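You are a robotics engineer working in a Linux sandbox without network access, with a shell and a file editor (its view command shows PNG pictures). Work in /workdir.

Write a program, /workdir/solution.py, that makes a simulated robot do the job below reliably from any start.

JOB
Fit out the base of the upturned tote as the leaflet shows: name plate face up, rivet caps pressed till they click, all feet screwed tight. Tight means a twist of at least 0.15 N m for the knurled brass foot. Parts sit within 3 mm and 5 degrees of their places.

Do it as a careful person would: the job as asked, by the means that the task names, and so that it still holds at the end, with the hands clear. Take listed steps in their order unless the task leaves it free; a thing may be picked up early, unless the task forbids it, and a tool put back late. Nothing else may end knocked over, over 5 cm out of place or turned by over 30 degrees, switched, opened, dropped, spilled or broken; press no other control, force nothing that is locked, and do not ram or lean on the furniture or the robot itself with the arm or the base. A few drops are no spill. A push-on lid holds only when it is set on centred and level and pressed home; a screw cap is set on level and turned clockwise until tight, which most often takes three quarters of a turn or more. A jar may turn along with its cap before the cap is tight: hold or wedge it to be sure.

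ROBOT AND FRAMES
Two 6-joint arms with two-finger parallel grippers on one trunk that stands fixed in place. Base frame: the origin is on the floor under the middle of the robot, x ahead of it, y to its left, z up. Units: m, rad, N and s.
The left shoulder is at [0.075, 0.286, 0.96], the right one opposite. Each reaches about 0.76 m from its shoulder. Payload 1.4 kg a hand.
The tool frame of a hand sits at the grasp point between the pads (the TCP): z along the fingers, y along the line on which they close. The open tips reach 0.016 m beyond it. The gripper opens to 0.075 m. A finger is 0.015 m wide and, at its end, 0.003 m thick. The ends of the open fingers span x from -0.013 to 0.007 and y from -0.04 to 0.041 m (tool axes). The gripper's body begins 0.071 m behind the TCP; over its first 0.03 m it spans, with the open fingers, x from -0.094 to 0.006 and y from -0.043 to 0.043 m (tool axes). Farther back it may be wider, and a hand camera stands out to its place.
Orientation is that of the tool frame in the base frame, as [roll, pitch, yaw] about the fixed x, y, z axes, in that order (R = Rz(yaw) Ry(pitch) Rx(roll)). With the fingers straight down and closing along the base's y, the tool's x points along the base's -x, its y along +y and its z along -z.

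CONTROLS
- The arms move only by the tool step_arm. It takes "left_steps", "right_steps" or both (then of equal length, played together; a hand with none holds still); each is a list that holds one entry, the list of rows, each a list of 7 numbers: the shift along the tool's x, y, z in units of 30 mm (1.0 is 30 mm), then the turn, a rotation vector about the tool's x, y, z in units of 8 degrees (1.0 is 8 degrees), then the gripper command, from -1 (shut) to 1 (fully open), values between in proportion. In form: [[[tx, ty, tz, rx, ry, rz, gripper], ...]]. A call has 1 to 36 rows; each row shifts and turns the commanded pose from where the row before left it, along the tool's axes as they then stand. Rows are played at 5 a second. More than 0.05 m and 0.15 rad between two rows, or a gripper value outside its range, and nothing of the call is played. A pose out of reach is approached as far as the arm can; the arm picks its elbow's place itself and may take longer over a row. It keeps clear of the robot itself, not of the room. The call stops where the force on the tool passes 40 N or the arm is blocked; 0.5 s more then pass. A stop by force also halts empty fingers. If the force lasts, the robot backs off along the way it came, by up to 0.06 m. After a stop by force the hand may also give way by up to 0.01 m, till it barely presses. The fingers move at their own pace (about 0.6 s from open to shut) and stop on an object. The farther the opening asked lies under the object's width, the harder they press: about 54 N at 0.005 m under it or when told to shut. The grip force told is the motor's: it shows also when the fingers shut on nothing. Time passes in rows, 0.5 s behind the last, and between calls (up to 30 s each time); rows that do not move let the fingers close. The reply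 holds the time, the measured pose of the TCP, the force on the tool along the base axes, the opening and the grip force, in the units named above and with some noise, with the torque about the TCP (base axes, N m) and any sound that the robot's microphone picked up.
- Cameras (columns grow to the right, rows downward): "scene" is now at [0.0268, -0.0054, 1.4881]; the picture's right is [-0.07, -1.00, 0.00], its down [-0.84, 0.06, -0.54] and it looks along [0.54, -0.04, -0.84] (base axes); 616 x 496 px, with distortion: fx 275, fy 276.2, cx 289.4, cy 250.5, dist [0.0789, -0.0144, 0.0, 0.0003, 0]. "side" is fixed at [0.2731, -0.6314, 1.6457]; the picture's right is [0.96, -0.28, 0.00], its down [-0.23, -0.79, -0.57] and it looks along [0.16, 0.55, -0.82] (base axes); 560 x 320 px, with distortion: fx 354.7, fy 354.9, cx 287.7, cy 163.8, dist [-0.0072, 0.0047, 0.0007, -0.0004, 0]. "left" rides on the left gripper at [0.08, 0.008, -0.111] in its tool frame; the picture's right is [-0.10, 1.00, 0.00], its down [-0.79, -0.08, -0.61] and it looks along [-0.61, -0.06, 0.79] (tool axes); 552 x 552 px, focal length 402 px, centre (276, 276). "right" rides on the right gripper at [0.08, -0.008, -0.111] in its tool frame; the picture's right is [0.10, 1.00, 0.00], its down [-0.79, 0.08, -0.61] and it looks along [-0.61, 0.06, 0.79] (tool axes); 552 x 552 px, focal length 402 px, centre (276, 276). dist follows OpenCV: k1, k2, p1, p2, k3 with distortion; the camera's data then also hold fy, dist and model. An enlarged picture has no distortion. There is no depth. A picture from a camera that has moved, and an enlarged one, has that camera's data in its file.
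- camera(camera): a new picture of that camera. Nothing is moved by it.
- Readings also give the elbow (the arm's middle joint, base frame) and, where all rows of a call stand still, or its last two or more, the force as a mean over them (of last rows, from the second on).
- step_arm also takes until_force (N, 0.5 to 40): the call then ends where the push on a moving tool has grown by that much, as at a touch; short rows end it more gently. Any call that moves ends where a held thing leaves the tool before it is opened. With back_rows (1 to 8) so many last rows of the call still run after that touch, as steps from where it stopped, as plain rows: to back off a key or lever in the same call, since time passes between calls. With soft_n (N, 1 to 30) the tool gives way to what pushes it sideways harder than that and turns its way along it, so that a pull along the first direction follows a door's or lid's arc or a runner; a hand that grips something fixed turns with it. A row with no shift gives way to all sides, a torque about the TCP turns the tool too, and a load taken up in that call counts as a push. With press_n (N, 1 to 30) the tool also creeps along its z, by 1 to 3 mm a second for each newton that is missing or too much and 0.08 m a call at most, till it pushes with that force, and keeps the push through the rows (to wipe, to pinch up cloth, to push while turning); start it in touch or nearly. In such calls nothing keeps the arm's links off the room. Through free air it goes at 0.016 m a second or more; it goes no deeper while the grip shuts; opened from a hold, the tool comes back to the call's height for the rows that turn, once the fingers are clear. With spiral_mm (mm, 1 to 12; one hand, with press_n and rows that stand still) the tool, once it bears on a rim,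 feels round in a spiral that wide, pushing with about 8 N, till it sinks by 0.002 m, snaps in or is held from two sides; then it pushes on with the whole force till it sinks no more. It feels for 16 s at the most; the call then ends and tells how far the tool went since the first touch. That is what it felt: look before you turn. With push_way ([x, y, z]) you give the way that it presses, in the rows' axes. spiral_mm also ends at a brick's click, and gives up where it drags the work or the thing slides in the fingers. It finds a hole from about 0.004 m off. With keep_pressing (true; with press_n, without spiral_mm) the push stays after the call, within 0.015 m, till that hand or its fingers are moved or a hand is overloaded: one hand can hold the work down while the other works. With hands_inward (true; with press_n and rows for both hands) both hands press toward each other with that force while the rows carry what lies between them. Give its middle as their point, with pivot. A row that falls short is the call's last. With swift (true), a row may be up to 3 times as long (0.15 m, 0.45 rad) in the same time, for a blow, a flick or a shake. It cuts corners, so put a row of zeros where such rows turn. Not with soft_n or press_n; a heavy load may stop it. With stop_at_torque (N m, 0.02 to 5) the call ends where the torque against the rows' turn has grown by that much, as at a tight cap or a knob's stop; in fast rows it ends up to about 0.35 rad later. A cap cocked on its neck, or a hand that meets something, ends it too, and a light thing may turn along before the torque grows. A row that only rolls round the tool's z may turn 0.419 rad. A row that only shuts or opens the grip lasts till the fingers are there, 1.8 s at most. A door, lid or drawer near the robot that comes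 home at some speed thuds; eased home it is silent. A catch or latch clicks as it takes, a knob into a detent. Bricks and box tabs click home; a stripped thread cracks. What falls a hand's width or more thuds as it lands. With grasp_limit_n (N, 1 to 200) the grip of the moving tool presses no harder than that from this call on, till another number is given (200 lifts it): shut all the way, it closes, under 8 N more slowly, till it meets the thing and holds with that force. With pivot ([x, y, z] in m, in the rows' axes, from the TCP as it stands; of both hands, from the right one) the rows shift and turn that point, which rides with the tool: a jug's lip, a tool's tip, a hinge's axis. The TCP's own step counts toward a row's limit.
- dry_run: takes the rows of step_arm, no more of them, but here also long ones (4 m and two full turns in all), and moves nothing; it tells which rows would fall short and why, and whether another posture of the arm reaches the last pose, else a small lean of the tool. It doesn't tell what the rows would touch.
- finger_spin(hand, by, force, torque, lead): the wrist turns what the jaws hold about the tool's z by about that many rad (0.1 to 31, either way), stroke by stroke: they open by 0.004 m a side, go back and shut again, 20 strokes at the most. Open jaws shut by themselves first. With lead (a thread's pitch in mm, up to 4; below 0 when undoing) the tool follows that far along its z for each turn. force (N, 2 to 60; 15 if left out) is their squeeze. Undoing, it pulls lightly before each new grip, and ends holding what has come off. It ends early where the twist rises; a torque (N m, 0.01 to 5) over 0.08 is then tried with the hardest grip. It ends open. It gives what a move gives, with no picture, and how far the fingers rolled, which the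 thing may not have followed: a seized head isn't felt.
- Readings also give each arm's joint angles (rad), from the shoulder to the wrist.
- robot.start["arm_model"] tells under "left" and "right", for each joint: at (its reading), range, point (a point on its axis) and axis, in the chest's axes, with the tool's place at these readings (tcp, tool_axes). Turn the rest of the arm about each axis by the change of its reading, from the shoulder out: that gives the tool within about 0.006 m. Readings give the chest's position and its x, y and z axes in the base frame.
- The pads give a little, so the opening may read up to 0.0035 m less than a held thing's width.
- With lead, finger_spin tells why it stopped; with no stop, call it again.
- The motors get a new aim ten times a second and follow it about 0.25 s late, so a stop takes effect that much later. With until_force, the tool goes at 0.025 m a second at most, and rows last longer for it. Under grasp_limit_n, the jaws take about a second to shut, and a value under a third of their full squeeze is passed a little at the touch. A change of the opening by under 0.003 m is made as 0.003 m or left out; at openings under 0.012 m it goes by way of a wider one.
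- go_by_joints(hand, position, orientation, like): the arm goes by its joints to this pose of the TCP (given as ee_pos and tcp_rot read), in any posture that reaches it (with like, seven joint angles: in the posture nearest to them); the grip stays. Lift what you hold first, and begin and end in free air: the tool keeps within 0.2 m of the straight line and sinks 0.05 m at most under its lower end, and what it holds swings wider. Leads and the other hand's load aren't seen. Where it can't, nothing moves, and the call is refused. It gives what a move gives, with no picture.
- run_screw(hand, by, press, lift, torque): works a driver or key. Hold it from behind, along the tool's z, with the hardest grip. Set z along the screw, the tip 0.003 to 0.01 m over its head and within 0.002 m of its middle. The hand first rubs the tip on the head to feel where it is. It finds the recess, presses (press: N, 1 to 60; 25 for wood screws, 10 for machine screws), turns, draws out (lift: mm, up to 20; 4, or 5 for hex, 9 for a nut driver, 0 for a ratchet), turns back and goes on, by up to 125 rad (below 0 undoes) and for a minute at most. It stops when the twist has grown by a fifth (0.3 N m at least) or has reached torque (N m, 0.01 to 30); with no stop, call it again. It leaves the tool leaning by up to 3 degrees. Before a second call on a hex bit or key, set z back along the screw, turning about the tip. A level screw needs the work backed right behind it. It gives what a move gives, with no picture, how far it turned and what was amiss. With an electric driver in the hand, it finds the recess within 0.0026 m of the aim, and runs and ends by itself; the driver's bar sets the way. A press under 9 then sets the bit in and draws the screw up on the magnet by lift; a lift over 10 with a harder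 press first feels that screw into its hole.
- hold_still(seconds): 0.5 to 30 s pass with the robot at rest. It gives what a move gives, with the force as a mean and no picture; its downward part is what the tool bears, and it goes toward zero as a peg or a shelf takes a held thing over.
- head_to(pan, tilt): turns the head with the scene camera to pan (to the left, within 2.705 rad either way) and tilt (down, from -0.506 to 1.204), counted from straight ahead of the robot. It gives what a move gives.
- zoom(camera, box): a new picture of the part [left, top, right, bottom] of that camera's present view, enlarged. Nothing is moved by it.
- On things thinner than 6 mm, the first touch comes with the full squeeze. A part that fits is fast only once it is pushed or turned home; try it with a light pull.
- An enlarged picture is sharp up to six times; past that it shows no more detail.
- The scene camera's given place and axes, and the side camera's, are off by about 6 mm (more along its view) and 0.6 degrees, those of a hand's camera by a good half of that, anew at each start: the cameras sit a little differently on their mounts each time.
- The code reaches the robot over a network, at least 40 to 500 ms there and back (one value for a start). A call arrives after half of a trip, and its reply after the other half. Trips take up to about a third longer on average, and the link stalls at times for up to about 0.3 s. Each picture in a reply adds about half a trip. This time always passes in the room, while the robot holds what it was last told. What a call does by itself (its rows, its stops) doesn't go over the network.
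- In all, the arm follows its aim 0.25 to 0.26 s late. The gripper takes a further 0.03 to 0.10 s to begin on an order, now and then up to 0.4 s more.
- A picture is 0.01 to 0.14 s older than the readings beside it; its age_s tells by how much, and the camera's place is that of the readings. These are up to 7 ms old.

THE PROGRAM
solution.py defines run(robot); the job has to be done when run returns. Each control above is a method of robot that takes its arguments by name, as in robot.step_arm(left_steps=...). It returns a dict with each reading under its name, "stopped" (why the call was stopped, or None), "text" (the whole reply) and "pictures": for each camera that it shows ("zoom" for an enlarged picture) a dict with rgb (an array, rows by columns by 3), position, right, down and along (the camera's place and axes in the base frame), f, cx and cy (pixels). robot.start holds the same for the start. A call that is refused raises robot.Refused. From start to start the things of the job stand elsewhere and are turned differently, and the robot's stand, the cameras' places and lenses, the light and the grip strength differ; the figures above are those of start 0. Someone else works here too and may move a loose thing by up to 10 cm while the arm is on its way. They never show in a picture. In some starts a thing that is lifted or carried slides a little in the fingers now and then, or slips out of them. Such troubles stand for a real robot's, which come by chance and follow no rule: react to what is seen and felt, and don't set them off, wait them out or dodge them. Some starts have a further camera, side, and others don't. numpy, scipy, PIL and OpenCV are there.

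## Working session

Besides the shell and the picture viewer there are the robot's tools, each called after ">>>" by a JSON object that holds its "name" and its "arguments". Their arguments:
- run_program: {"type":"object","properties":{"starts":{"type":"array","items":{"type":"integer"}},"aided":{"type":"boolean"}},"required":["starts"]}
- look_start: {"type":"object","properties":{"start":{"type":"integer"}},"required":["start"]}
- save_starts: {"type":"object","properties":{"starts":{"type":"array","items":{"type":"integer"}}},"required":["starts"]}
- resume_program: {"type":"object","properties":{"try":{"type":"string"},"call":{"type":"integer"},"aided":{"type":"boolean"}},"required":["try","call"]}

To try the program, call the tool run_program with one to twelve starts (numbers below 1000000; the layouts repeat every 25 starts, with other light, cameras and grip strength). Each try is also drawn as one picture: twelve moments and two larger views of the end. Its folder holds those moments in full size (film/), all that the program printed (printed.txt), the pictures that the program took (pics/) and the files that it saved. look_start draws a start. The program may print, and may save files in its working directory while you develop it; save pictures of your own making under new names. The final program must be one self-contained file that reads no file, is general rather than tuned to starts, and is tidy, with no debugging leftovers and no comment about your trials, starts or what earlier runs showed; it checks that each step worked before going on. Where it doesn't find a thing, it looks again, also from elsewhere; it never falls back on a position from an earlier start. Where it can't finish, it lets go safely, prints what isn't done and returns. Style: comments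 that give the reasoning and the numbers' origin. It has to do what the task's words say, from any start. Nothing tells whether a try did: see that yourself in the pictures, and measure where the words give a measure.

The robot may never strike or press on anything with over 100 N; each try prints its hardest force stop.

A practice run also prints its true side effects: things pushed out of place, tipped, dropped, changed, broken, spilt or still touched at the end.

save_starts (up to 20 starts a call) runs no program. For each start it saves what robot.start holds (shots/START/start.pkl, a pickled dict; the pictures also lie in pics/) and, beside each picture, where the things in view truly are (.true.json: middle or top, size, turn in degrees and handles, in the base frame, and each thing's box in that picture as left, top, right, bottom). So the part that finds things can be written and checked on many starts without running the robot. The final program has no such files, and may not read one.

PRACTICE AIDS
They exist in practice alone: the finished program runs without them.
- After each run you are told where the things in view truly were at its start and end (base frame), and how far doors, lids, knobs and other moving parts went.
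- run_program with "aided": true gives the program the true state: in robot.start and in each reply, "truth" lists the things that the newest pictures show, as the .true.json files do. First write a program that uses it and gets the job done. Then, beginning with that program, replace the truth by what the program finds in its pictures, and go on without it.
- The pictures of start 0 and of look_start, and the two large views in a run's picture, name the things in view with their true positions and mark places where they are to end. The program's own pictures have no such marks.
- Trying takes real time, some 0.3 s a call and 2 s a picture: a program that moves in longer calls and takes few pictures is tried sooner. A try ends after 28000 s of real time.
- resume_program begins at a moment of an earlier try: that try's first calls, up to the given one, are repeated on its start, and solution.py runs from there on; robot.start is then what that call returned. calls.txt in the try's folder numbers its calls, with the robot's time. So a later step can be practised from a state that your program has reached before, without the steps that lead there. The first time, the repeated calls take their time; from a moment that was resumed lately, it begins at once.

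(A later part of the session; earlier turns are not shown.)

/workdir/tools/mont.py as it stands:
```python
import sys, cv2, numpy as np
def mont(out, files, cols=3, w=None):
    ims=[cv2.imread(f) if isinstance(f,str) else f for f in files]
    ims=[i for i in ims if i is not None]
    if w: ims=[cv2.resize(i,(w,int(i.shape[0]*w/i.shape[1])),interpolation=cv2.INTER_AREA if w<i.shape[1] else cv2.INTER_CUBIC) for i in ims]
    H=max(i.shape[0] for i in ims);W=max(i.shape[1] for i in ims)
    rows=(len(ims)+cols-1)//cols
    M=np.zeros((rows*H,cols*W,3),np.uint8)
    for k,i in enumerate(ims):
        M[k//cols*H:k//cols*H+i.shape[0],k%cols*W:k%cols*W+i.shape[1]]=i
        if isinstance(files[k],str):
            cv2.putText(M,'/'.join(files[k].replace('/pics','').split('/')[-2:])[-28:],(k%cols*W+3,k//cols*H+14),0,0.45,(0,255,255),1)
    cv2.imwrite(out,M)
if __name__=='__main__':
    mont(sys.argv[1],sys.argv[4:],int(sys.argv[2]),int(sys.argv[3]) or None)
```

```bash
cd /workdir; cat > lib.py <<'E'
import numpy as np, cv2, pickle, time
from scipy.spatial.transform import Rotation as Rot
from scipy.optimize import least_squares
np.set_printoptions(precision=4,suppress=True,linewidth=160)
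A=np.array
JI=[0,1,3,4,5,6]
def rv(v): return cv2.Rodrigues(np.asarray(v,float))[0]
def rlog(R): return Rot.from_matrix(R).as_rotvec()
def Rz(a): return rv([0,0,a])
def unit(v): v=np.asarray(v,float); return v/np.linalg.norm(v)
DOWN=np.diag([-1.,1,-1])
class Kin:
    def __init__(s,start,h):
        m=start['arm_model'][h]
        C=A(start['chest axes']).T; c=A(start['chest position'])
        s.at=A(m['at'])[JI]; s.rng=A(m['range'])[JI]
        s.pt=A(m['point'])[JI]@C.T+c; s.ax=A([unit(a) for a in A(m['axis'])[JI]@C.T])
        s.p0=C@A(m['tcp'])+c; s.R0=Rot.from_matrix(C@A(m['tool_axes']).T).as_matrix()
        s.base=s.pt[0]
    def chain(s,q):
        R=np.eye(3);t=np.zeros(3);P=[];X=[]
        for i in range(6):
            P.append(R@s.pt[i]+t);X.append(R@s.ax[i])
            r=rv(s.ax[i]*(q[i]-s.at[i]))
            t=t+R@(s.pt[i]-r@s.pt[i]);R=R@r
        return R@s.p0+t,R@s.R0,A(P),A(X)
    def fk(s,q): return s.chain(q)[:2]
    def jac(s,q):
        p,R,P,X=s.chain(q)
        return p,R,np.vstack([np.cross(X,p-P).T,X.T])
    def ik(s,p,R,q0=None,margin=0.03,it=60):
        if q0 is None:
            az=np.arctan2(p[1]-s.base[1],p[0]-s.base[0]); sg=s.ax[0][2]
            q0=A([az*sg,0.6,1.4,1.0,1.57,0.])
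            p1,R1=s.fk(q0); d=rlog(R1.T@R)[2]
            q0[5]=np.clip(d*np.dot(s.chain(q0)[3][5],R1[:,2]),-2,2)
        q=A(q0,float);lo=s.rng[:,0]+margin;hi=s.rng[:,1]-margin; lo[2]=max(lo[2],0.25)
        W=A([1,1,1,.3,.3,.3])
        for k in range(it):
            pp,RR,J=s.jac(q); e=np.r_[p-pp,rlog(R@RR.T)]*W
            if np.linalg.norm(e)<2e-5: break
            J=J*W[:,None]
            dq=np.linalg.solve(J.T@J+1e-5*np.eye(6),J.T@e)
            dq*=min(1,0.4/np.abs(dq).max())
            q=np.clip(q+dq,lo,hi)
        pp,RR=s.fk(q); e=np.r_[p-pp,rlog(R@RR.T)]*W
        return q,np.linalg.norm(e)
E
cat > tmp/ws.py <<'E'
import sys; sys.path.insert(0,'/workdir')
from lib import *
d=pickle.load(open('shots/0/start.pkl','rb'))
for h in ['left','right']:
    k=Kin(d,h); q=A(d[h+'_joint angles'])[JI]
    print(k.fk(q)[0],d[h+'_ee_pos'],Rot.from_matrix(k.fk(q)[1]).as_euler('xyz'),k.base)
    print(k.chain([0,0,1.57,1.57,1.57,0])[:])
for z in [0.755,0.80,0.89,0.93,0.97,1.02]:
  for lean in [0,5,10,20,30,45]:
    out=[]
    for roll in [0,45,70,90,110]:
        ok=[r for r in np.arange(0.1,0.75,0.01) if k.ik(A([.06+r,-.3,z]),rv([0,-np.radians(lean),0])@Rz(np.radians(roll))@DOWN)[1]<1e-3]
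        out.append(f'{min(ok):.2f}-{max(ok):.2f}' if ok else '-')
    print(z,lean,out)
E
python3 tmp/ws.py;  P=runs/003_start0/pics; python3 tools/mont.py tmp/a.png 3 0 $P/07*_right.png
```

```text
[0.2706 0.0604 1.0231] [0.2704, 0.0605, 1.0231] [-3.1182  0.0297  3.1393] [0.0597 0.3002 0.9191]
(array([0.281 , 0.3002, 1.0438]), array([[-1.    , -0.0003,  0.0017],
       [-0.0003,  1.    , -0.0007],
       [-0.0017, -0.0007, -1.    ]]), array([[0.0597, 0.3002, 0.9191],
       [0.0797, 0.3002, 0.96  ],
       [0.0797, 0.3002, 1.224 ],
       [0.3246, 0.3002, 1.2842],
       [0.3643, 0.3003, 1.2102],
       [0.3249, 0.3003, 1.175 ]]), array([[ 0.    ,  0.    , -1.    ],
       [-0.0003,  1.    ,  0.    ],
       [-0.0003,  1.    ,  0.    ],
       [-0.0003,  1.    , -0.    ],
       [ 1.    ,  0.0003,  0.0017],
       [-0.0017,  0.0007,  1.    ]]))
[ 0.2493 -0.4792  1.0229] [0.2492, -0.479, 1.0227] [-3.1308 -0.0011  3.14  ] [ 0.0599 -0.2998  0.9191]
(array([ 0.2813, -0.2995,  1.0439]), array([[-1.    , -0.0004,  0.0017],
       [-0.0004,  1.    ,  0.0008],
       [-0.0017,  0.0008, -1.    ]]), array([[ 0.0599, -0.2998,  0.9191],
       [ 0.0799, -0.2997,  0.96  ],
       [ 0.0799, -0.2998,  1.224 ],
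       [ 0.3249, -0.2996,  1.2842],
       [ 0.3645, -0.2996,  1.2103],
       [ 0.325 , -0.2996,  1.1749]]), array([[ 0.    ,  0.    ,  1.    ],
       [-0.0005,  1.    ,  0.    ],
       [-0.0005,  1.    , -0.    ],
       [-0.0005,  1.    , -0.    ],
       [-1.    , -0.0005, -0.0017],
       [ 0.0017,  0.0008, -1.    ]]))
0.755 0 ['0.10-0.49', '0.10-0.50', '0.10-0.51', '0.10-0.53', '0.12-0.54']
0.755 5 ['0.10-0.51', '0.10-0.52', '0.11-0.53', '0.12-0.55', '0.14-0.56']
0.755 10 ['0.11-0.53', '0.12-0.54', '0.13-0.56', '0.14-0.57', '0.16-0.59']
0.755 20 ['0.15-0.57', '0.16-0.58', '0.17-0.60', '0.19-0.61', '0.20-0.63']
0.755 30 ['0.20-0.61', '0.20-0.62', '0.22-0.64', '0.23-0.65', '0.24-0.66']
0.755 45 ['0.26-0.67', '0.26-0.68', '0.27-0.69', '0.27-0.70', '0.28-0.71']
0.8 0 ['0.10-0.48', '0.10-0.49', '0.10-0.51', '0.10-0.52', '0.10-0.54']
0.8 5 ['0.10-0.50', '0.10-0.51', '0.10-0.53', '0.10-0.54', '0.10-0.56']
0.8 10 ['0.10-0.52', '0.10-0.53', '0.10-0.55', '0.10-0.57', '0.12-0.58']
0.8 20 ['0.11-0.57', '0.12-0.58', '0.14-0.59', '0.16-0.61', '0.18-0.62']
0.8 30 ['0.17-0.61', '0.18-0.62', '0.20-0.63', '0.21-0.65', '0.23-0.66']
0.8 45 ['0.25-0.67', '0.26-0.68', '0.27-0.69', '0.28-0.70', '0.29-0.71']
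0.89 0 ['0.10-0.45', '0.10-0.46', '0.10-0.48', '0.10-0.49', '0.10-0.51']
0.89 5 ['0.10-0.48', '0.10-0.49', '0.10-0.50', '0.10-0.52', '0.10-0.54']
0.89 10 ['0.10-0.50', '0.10-0.51', '0.10-0.53', '0.10-0.54', '0.10-0.56']
0.89 20 ['0.10-0.54', '0.10-0.56', '0.10-0.57', '0.10-0.59', '0.10-0.60']
0.89 30 ['0.10-0.59', '0.10-0.60', '0.10-0.62', '0.10-0.63', '0.10-0.65']
0.89 45 ['0.12-0.65', '0.10-0.66', '0.10-0.68', '0.10-0.69', '0.10-0.70']
0.93 0 ['0.10-0.42', '0.10-0.44', '0.10-0.45', '0.10-0.47', '0.10-0.48']
0.93 5 ['0.10-0.45', '0.10-0.47', '0.10-0.48', '0.10-0.50', '0.10-0.52']
0.93 10 ['0.10-0.48', '0.10-0.49', '0.10-0.51', '0.10-0.53', '0.10-0.54']
0.93 20 ['0.10-0.53', '0.10-0.54', '0.10-0.56', '0.10-0.57', '0.10-0.59']
0.93 30 ['0.10-0.57', '0.10-0.59', '0.10-0.60', '0.10-0.62', '0.10-0.63']
0.93 45 ['0.10-0.64', '0.10-0.65', '0.11-0.67', '0.12-0.68', '0.13-0.69']
0.97 0 ['0.10-0.38', '0.10-0.40', '0.10-0.41', '0.10-0.43', '0.11-0.44']
0.97 5 ['0.10-0.42', '0.10-0.43', '0.10-0.45', '0.10-0.47', '0.10-0.48']
0.97 10 ['0.10-0.45', '0.10-0.47', '0.10-0.48', '0.10-0.50', '0.10-0.52']
0.97 20 ['0.10-0.51', '0.10-0.52', '0.10-0.54', '0.10-0.55', '0.10-0.57']
0.97 30 ['0.10-0.55', '0.10-0.57', '0.10-0.58', '0.10-0.60', '0.11-0.62']
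0.97 45 ['0.10-0.62', '0.11-0.64', '0.12-0.65', '0.13-0.67', '0.14-0.68']
1.02 0 ['0.16-0.29', '0.17-0.30', '0.19-0.31', '0.20-0.33', '0.22-0.34']
1.02 5 ['0.13-0.35', '0.14-0.37', '0.15-0.38', '0.16-0.40', '0.17-0.42']
1.02 10 ['0.11-0.40', '0.12-0.41', '0.13-0.43', '0.14-0.45', '0.15-0.47']
1.02 20 ['0.10-0.47', '0.10-0.49', '0.11-0.51', '0.12-0.52', '0.13-0.54']
1.02 30 ['0.10-0.52', '0.10-0.54', '0.11-0.56', '0.12-0.57', '0.13-0.59']
1.02 45 ['0.10-0.60', '0.11-0.61', '0.13-0.63', '0.13-0.65', '0.14-0.66']
```

View /workdir/tmp/a.png

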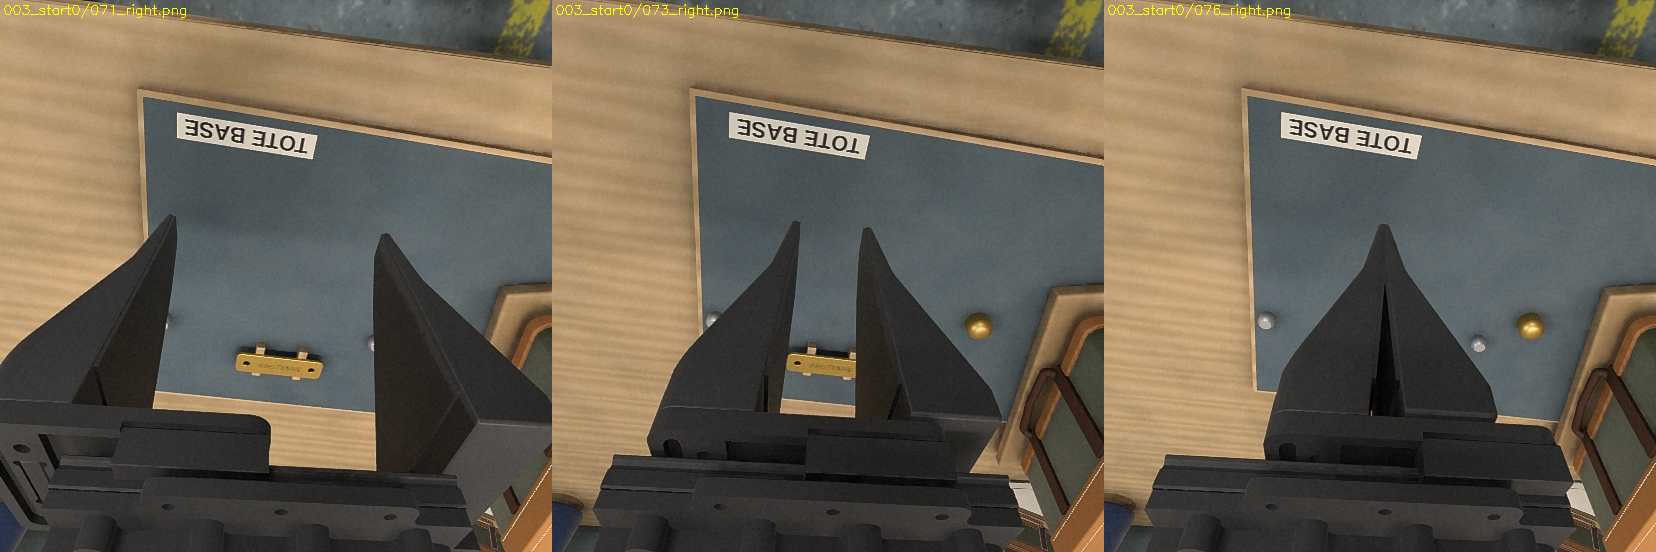

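```bash
cd /workdir; cat >> lib.py <<'E'

class Cam:
    def __init__(s,pic):
        s.rgb=pic.get('rgb'); s.p=A(pic['position'],float)
        s.R=Rot.from_matrix(A([pic['right'],pic['down'],pic['along']],float).T).as_matrix()
        s.K=A([[pic['f'],0,pic['cx']],[0,pic.get('fy',pic['f']),pic['cy']],[0,0,1.]]); s.dist=A(pic.get('dist',[0]*5),float); s.f=pic['f']
    def proj(s,P):
        X=(np.atleast_2d(P)-s.p)@s.R
        return cv2.projectPoints(X,np.zeros(3),np.zeros(3),s.K,s.dist)[0][:,0]-0.5
    def ray(s,uv):
        n=cv2.undistortPoints(np.atleast_2d(A(uv,float))[:,None]+0.5,s.K,s.dist)[:,0]
        return np.c_[n,np.ones(len(n))]@s.R.T
    def hit(s,uv,z):
        d=s.ray(uv); return s.p+d*((z-s.p[2])/d[:,2])[:,None]

def gcmd(w): return float(np.clip(w/0.075*2-1,-1,1))
class Bot:
    def __init__(s,robot):
        s.r=robot; s.last=dict(robot.start); s.grip={h:gcmd(robot.start[h+'_width']) if robot.start[h+'_grasp_force']<5 else -1 for h in('left','right')}
        st=robot.start if 'arm_model' in robot.start else pickle.load(open('/workdir/shots/0/start.pkl','rb'))
        s.kin={h:Kin(st,h) for h in('left','right')}; s.log=[]; s.truth=robot.start.get('truth')
    def take(s,r):
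        s.last.update({k:v for k,v in r.items() if k!='pictures'}); s.reply=r; return r
    def pose(s,h): return A(s.last[h+'_ee_pos']),Rot.from_euler('xyz',s.last[h+'_tcp_rot']).as_matrix()
    def q(s,h): return A(s.last[h+'_joint angles'])[JI]
    def step(s,h,rows,**k):
        r=s.take(s.r.step_arm(**{h+'_steps':[[[float(x) for x in w] for w in rows]]},**k))
        return r
    def extra(s):
        return [l for l in s.reply['text'].split('\n') if not any(l.startswith(x) for x in('time','left_','right_','chest','head','left joints','right joints'))]
    def say(s,h,tag=''):
        l=s.last; print(tag,l['time'],l[h+'_ee_pos'],l[h+'_tcp_rot'],'F',l[h+'_wrist_force'],'T',l[h+'_torque'],'w',l[h+'_width'],l[h+'_grasp_force'],s.extra())
    def rows(s,R0,dp,R1,g,step=0.03,turn=0.13):
        w=rlog(R0.T@R1); n=max(1,int(np.ceil(max(np.linalg.norm(dp)/step,np.linalg.norm(w)/turn))))
        return [[*((R0@rv(w*i/n)).T@dp/n/0.03),*(w/n/np.radians(8)),g] for i in range(n)]
    def go(s,h,p=None,R=None,w=None,step=0.03,tol=None,**k):
        if w is not None: s.grip[h]=gcmd(w)
        for it in range(4 if tol else 1):
            p0,R0=s.pose(h)
            if p is None: p=p0
            if R is None: R=R0
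            if it and np.linalg.norm(p-p0)<tol: break
            rows=s.rows(R0,A(p)-p0,R,s.grip[h],step)
            for i in range(0,len(rows),36):
                r=s.step(h,rows[i:i+36],**k)
                if r['stopped']: print('stopped',r['stopped']); return r
        return r
    def shift(s,h,d,step=0.03,**k):
        p0,R0=s.pose(h); return s.step(h,s.rows(R0,A(d,float),R0,s.grip[h],step),**k)
    def jaw(s,h,w,**k):
        s.grip[h]=gcmd(w); return s.step(h,[[0]*6+[s.grip[h]]]*2,**k)
    def shot(s,c,box=None,tag=''):
        r=s.r.camera(camera=c) if box is None else s.r.zoom(camera=c,box=[int(b) for b in box])
        pic=r['pictures'][c if box is None else 'zoom']
        s.log.append(dict(cam=c,box=box,tag=tag,pic=pic,state=dict(s.last),truth=r.get('truth')))
        if r.get('truth'): s.truth=r['truth']
        return Cam(pic)
    def save(s): pickle.dump(s.log,open('log.pkl','wb'))
    def down(s,h,p,yaw=None,lean=0,roll=0):
        b=s.kin[h].base; az=np.arctan2(p[1]-b[1],p[0]-b[0])
        if yaw is None: yaw=az+roll
        return rv(A([np.sin(az),-np.cos(az),0])*lean)@Rz(yaw)@DOWN
E
cat > solution.py <<'E'
import sys; sys.path.insert(0,'/workdir')
from lib import *
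def run(robot):
    b=Bot(robot); h='right'; D=np.radians
    b.go('left',A([0.15,0.5,1.0]),Rz(0.9)@DOWN)
    b.go(h,A([0.2,-0.5,1.0]),Rz(-0.5)@DOWN)
    c=b.shot('scene')
    uv=c.proj([0.404,-0.175,0.88])[0]
    b.shot('scene',[uv[0]-70,uv[1]-60,uv[0]+70,uv[1]+60])
    for p,yaw,lean in [([.33,-.175,.97],0,0),([.40,-.175,.97],0,0),([.40,-.175,.95],70,0),([.40,-.175,.95],-70,0),([.40,-.175,.93],0,20),([.49,-.14,.93],20,20),([.49,-.14,.915],20,0),([.318,-.21,.90],20,0),([.375,-.175,.895],20,0)]:
        b.go(h,A(p),b.down(h,p,D(yaw),D(lean)),tol=0.003); b.say(h)
        b.shot(h)
    b.shot(h,[200,200,360,360])
    b.go(h,A([.318,-.21,.90]),b.down(h,p,D(20),0),tol=0.003); b.shot(h,[200,200,360,360])
    b.go(h,A([.318,-.21,.95])); 
    b.go(h,A([.4,-.36,.95]));
    for p,yaw in [([.458,-.33,.80],0),([.464,-.429,.78],0),([.314,-.414,.78],0),([.27,-.30,.79],0)]:
        b.go(h,A(p),b.down(h,p,D(yaw),0),tol=0.003,w=0.04); b.say(h)
        b.shot(h);b.shot(h,[196,200,356,360])
    b.go(h,A([.27,-.3,.95]))
    h='left'
    for p,yaw in [([.40,.17,.90],0),([.407,.172,.80],0),([.407,.258,.785],0)]:
        b.go(h,A(p),b.down(h,p,D(yaw),0),tol=0.003,w=0.05); b.say(h)
        b.shot(h)
    b.shot(h,[196,200,356,360])
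    b.save()
E
```

```text
(no output)
```

>>> {"name": "run_program", "arguments": {"starts": [5], "aided": true}}

```text
start 5: the program ran to its end; ended at 53 s after 57 calls; force stops 0; side effects: none; picture: runs/004_start5/film.png
truly, at the start (base frame, m): upturned tote bag middle [0.404, -0.175, 0.818], turned 178.0 degrees; leather runner middle [0.407, 0.172, 0.759], turned -91.0 degrees; leather runner middle [0.473, 0.171, 0.759], turned -91.0 degrees; brass name plate middle [0.458, -0.329, 0.758], turned -91.0 degrees; rivet cap middle [0.314, -0.414, 0.754], turned -35.0 degrees; rivet cap middle [0.464, -0.429, 0.754], turned 8.0 degrees; knurled brass foot middle [0.304, 0.047, 0.757], turned 173.0 degrees; knurled brass foot middle [0.553, 0.015, 0.752], turned 167.0 degrees; knurled brass foot middle [0.24, -0.13, 0.757], turned 177.0 degrees; knurled brass foot middle [0.27, -0.287, 0.757], turned -133.0 degrees; tote job board middle [0.389, -0.082, 0.748], turned -91.0 degrees
truly, at the end (base frame, m): upturned tote bag middle [0.404, -0.175, 0.818], turned 178.0 degrees; leather runner middle [0.407, 0.172, 0.759], turned -91.0 degrees; leather runner middle [0.473, 0.171, 0.759], turned -91.0 degrees; brass name plate middle [0.458, -0.329, 0.758], turned -91.0 degrees; rivet cap middle [0.314, -0.414, 0.754], turned -35.0 degrees; rivet cap middle [0.464, -0.429, 0.754], turned 8.0 degrees; knurled brass foot middle [0.304, 0.047, 0.757], turned 173.0 degrees; knurled brass foot middle [0.553, 0.015, 0.752], turned 167.0 degrees; knurled brass foot middle [0.24, -0.13, 0.757], turned 177.0 degrees; knurled brass foot middle [0.27, -0.287, 0.757], turned -133.0 degrees; tote job board middle [0.389, -0.082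, 0.748], turned -91.0 degrees

 17.7 [0.4006, -0.1729, 0.9505] [-3.14, 0.0, 1.932] F [2.3, 0.6, 0.4] T [-0.03, 0.03, 0.06] w 0.0751 0.1 ['hardest press of base, trunk or arm so far: 34 N', 'stops so far: 1']
 20.4 [0.4007, -0.1767, 0.9296] [3.017, 0.324, 3.105] F [1.3, 0.6, 1.3] T [-0.05, 0.04, -0.06] w 0.0751 0.1 ['hardest press of base, trunk or arm so far: 34 N', 'stops so far: 1']
 22.7 [0.4899, -0.1393, 0.9303] [3.138, 0.342, -2.789] F [-4.4, -1.7, -2.7] T [0.03, -0.05, -0.02] w 0.0751 0.0 ['hardest press of base, trunk or arm so far: 34 N', 'stops so far: 1']
 24.7 [0.4886, -0.1409, 0.9153] [-3.138, 0.045, -2.791] F [9.2, 3.2, 1.9] T [-0.03, 0.08, -0.02] w 0.0751 0.0 ['right hand out of reach, approached as far as the arm can: row 1 (row 1: joint 4 at its end (1 is at the shoulder); short by 0.007 m and 0.052 rad)', 'hardest press of base, trunk or arm so far: 34 N', 'stops so far: 1']
 27.6 [0.3181, -0.2111, 0.8997] [-3.14, -0.002, -2.793] F [2.9, 1.1, 0.5] T [-0.02, 0.0, -0.04] w 0.0751 0.0 ['hardest press of base, trunk or arm so far: 34 N', 'stops so far: 1']
 29.6 [0.3755, -0.1736, 0.8951] [-3.14, 0.006, -2.791] F [-4.1, -2.0, -1.9] T [-0.03, -0.06, 0.06] w 0.0751 0.0 ['hardest press of base, trunk or arm so far: 34 N', 'stops so far: 1']
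 36.4 [0.4567, -0.3317, 0.8013] [3.138, -0.003, -3.138] F [-6.7, 0.3, 1.5] T [-0.04, 0.04, 0.03] w 0.04 0.1 ['hardest press of base, trunk or arm so far: 34 N', 'stops so far: 1']
 38.0 [0.4643, -0.4279, 0.7799] [-3.141, 0.002, 3.142] F [-6.5, 1.7, 0.2] T [-0.01, -0.01, -0.05] w 0.04 0.1 ['hardest press of base, trunk or arm so far: 34 N', 'stops so far: 1']
 40.9 [0.3134, -0.4138, 0.7803] [-3.142, 0.002, -3.139] F [4.0, -1.9, -1.1] T [0.05, 0.03, 0.04] w 0.04 0.0 ['hardest press of base, trunk or arm so far: 34 N', 'stops so far: 1']
 42.7 [0.2709, -0.2997, 0.7911] [3.133, 0.005, 3.133] F [0.3, -0.3, -2.3] T [-0.02, -0.04, 0.07] w 0.04 0.0 ['hardest press of base, trunk or arm so far: 34 N', 'stops so far: 1']
 48.8 [0.4026, 0.1705, 0.8995] [3.138, 0.001, 3.14] F [-0.5, 0.8, 0.8] T [0.05, -0.01, -0.05] w 0.0499 0.1 ['hardest press of base, trunk or arm so far: 34 N', 'stops so far: 1']
 51.8 [0.4054, 0.1733, 0.7991] [3.14, -0.006, -3.141] F [-1.1, -0.5, -0.4] T [-0.03, -0.09, 0.04] w 0.0499 0.1 ['hardest press of base, trunk or arm so far: 34 N', 'stops so far: 1']
 53.1 [0.4079, 0.2587, 0.7836] [-3.14, 0.0, -3.14] F [5.0, -1.0, -1.2] T [0.01, 0.05, 0.09] w 0.0499 0.0 ['hardest press of base, trunk or arm so far: 34 N', 'stops so far: 1']
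```

```bash
cd /workdir; R=$(ls -d runs/*|tail -1); echo $R; ls $R/pics/*.png | xargs -n1 basename | tr '\n' ' '; python3 tools/mont.py tmp/a.png 4 480 $(ls $R/pics/*.png | tail -n +5 | head -12);  python3 tools/mont.py tmp/b.png 4 480 $(ls $R/pics/*.png | tail -n +17 | head -14)
```

```text
runs/004_start5
000_left.png 000_right.png 000_scene.png 000_side.png 004_scene.png 005_zoom.png 007_right.png 009_right.png 013_right.png 016_right.png 018_right.png 021_right.png 025_right.png 028_right.png 032_right.png 033_zoom.png 036_zoom.png 041_right.png 042_zoom.png 044_right.png 045_zoom.png 049_right.png 050_zoom.png 052_right.png 053_zoom.png 058_left.png 062_left.png 065_left.png 066_zoom.png 
```

View /workdir/tmp/a.png

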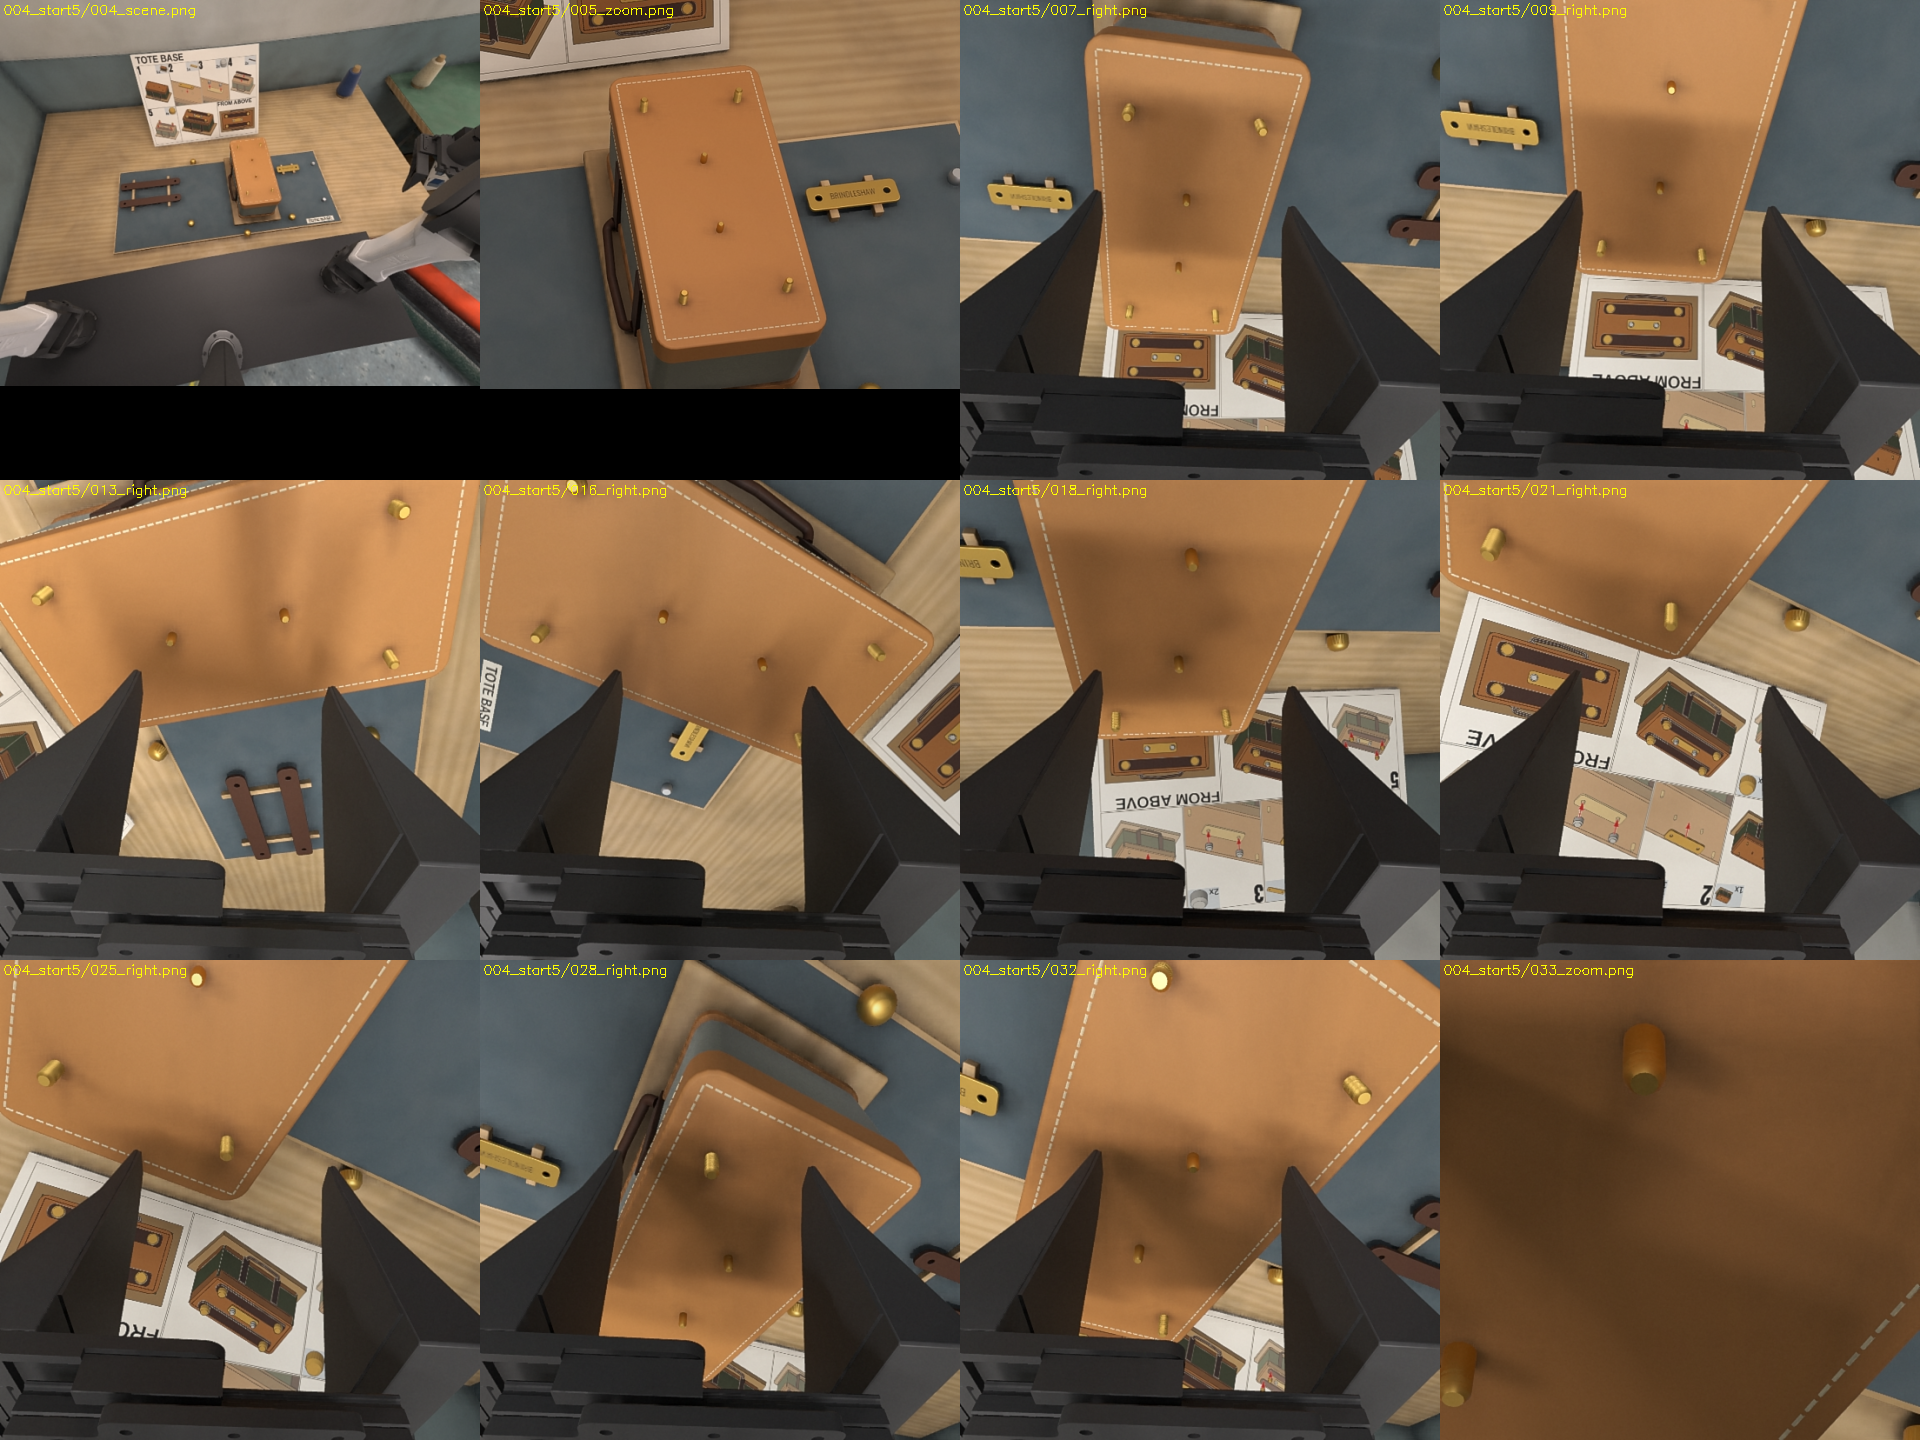

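View /workdir/tmp/b.png

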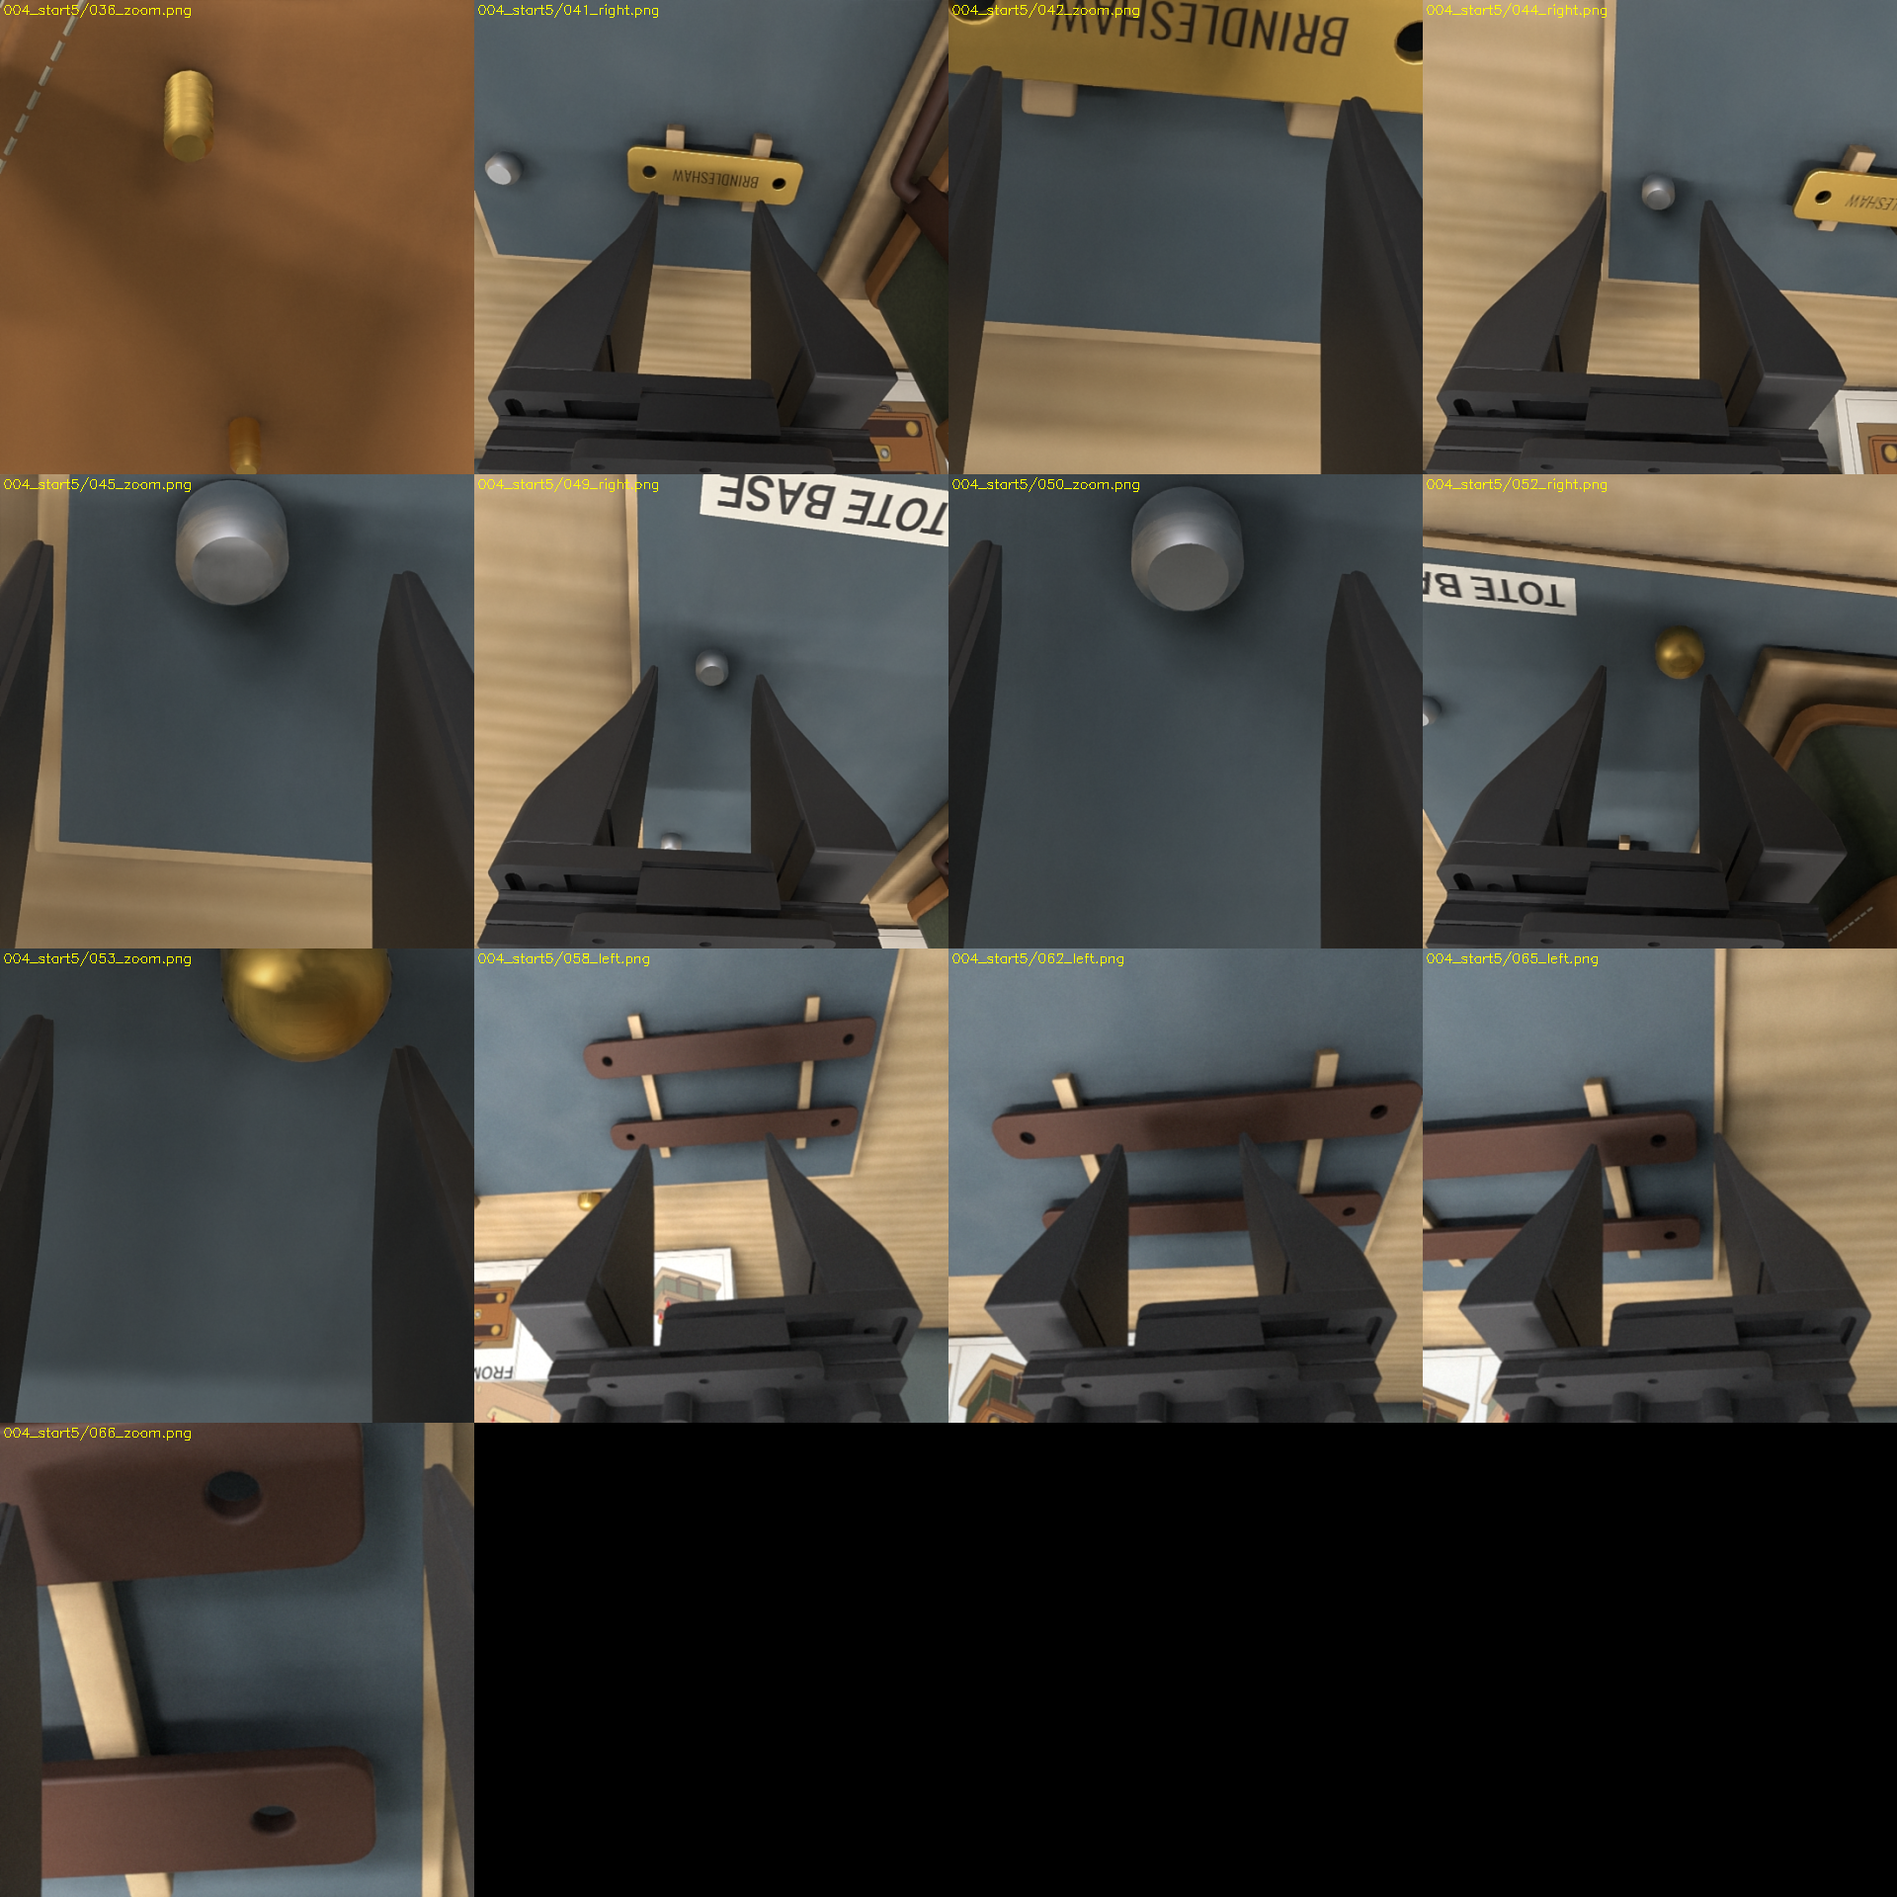

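```bash
cd /workdir; head -8 runs/004_start5/printed.txt | cut -c1-400; sed -n 1,12p runs/004_start5/calls.txt
```

```text
stopped stopped in row 9 (left hand): the arm was blocked (forearm on something outside); the commanded pose is now the measured one
 8.4 [0.33, -0.1768, 0.9689] [-3.14, 0.002, 3.137] F [-5.1, -1.7, -2.5] T [-0.01, -0.06, -0.01] w 0.0751 0.0 ['hardest press of base, trunk or arm so far: 34 N', 'stops so far: 1']
 9.7 [0.4001, -0.1731, 0.9697] [-3.14, 0.003, -3.133] F [-5.4, -1.7, -2.3] T [-0.01, 0.0, 0.0] w 0.0751 0.1 ['hardest press of base, trunk or arm so far: 34 N', 'stops so far: 1']
 13.2 [0.4005, -0.1744, 0.95] [-3.141, 0.002, -1.916] F [3.0, 0.8, 0.3] T [-0.04, 0.04, -0.02] w 0.0751 0.0 ['hardest press of base, trunk or arm so far: 34 N', 'stops so far: 1']
 17.7 [0.4006, -0.1729, 0.9505] [-3.14, 0.0, 1.932] F [2.3, 0.6, 0.4] T [-0.03, 0.03, 0.06] w 0.0751 0.1 ['hardest press of base, trunk or arm so far: 34 N', 'stops so far: 1']
 20.4 [0.4007, -0.1767, 0.9296] [3.017, 0.324, 3.105] F [1.3, 0.6, 1.3] T [-0.05, 0.04, -0.06] w 0.0751 0.1 ['hardest press of base, trunk or arm so far: 34 N', 'stops so far: 1']
 22.7 [0.4899, -0.1393, 0.9303] [3.138, 0.342, -2.789] F [-4.4, -1.7, -2.7] T [0.03, -0.05, -0.02] w 0.0751 0.0 ['hardest press of base, trunk or arm so far: 34 N', 'stops so far: 1']
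 24.7 [0.4886, -0.1409, 0.9153] [-3.138, 0.045, -2.791] F [9.2, 3.2, 1.9] T [-0.03, 0.08, -0.02] w 0.0751 0.0 ['right hand out of reach, approached as far as the arm can: row 1 (row 1: joint 4 at its end (1 is at the shoulder); short by 0.007 m and 0.052 rad)', 'hardest press of base, trunk or arm so far: 34 N', 'stops so far: 1']
1 2.9 s step_arm
2 5.0 s step_arm
3 5.1 s camera
4 5.2 s zoom
5 8.4 s step_arm
6 8.5 s camera
7 9.7 s step_arm
8 9.8 s camera
9 12.5 s step_arm
10 13.2 s step_arm
11 13.3 s camera
12 17.7 s step_arm
```

```bash
cd /workdir; cat > tmp/st1.py <<'E'
import sys; sys.path.insert(0,'/workdir'); sys.path.insert(0,'/workdir/tools')
from lib import *
from mont import mont
L=pickle.load(open('runs/004_start5/log.pkl','rb'))
out=[]
for i in [1,2,4,9,10,12]:
    im=L[i]['pic']['rgb'].astype(np.float32)+4
    g=cv2.GaussianBlur(im,(0,0),0.8)
    u=np.log(g[...,1]/g[...,0]); v=np.log(g[...,2]/g[...,0])
    print(i,L[i]['cam'],np.median(u[200:300,230:330]),np.median(v[200:300,230:330]))
    vis=np.dstack([np.clip((v+1.3)*170,0,255)]*3).astype(np.uint8)
    vis2=np.dstack([np.clip((u+0.7)*350,0,255)]*3).astype(np.uint8)
    out+= [vis,vis2]
mont('tmp/a.png',out,4,400)
E
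python3 tmp/st1.py
```

```text
1 scene -0.42345983 -0.9490134
2 right -0.37134844 -0.87635726
4 right -0.3738789 -0.8768849
9 right -0.38162792 -0.90144604
10 right -0.37974206 -0.89159393
12 right -0.38183525 -0.8901003
```

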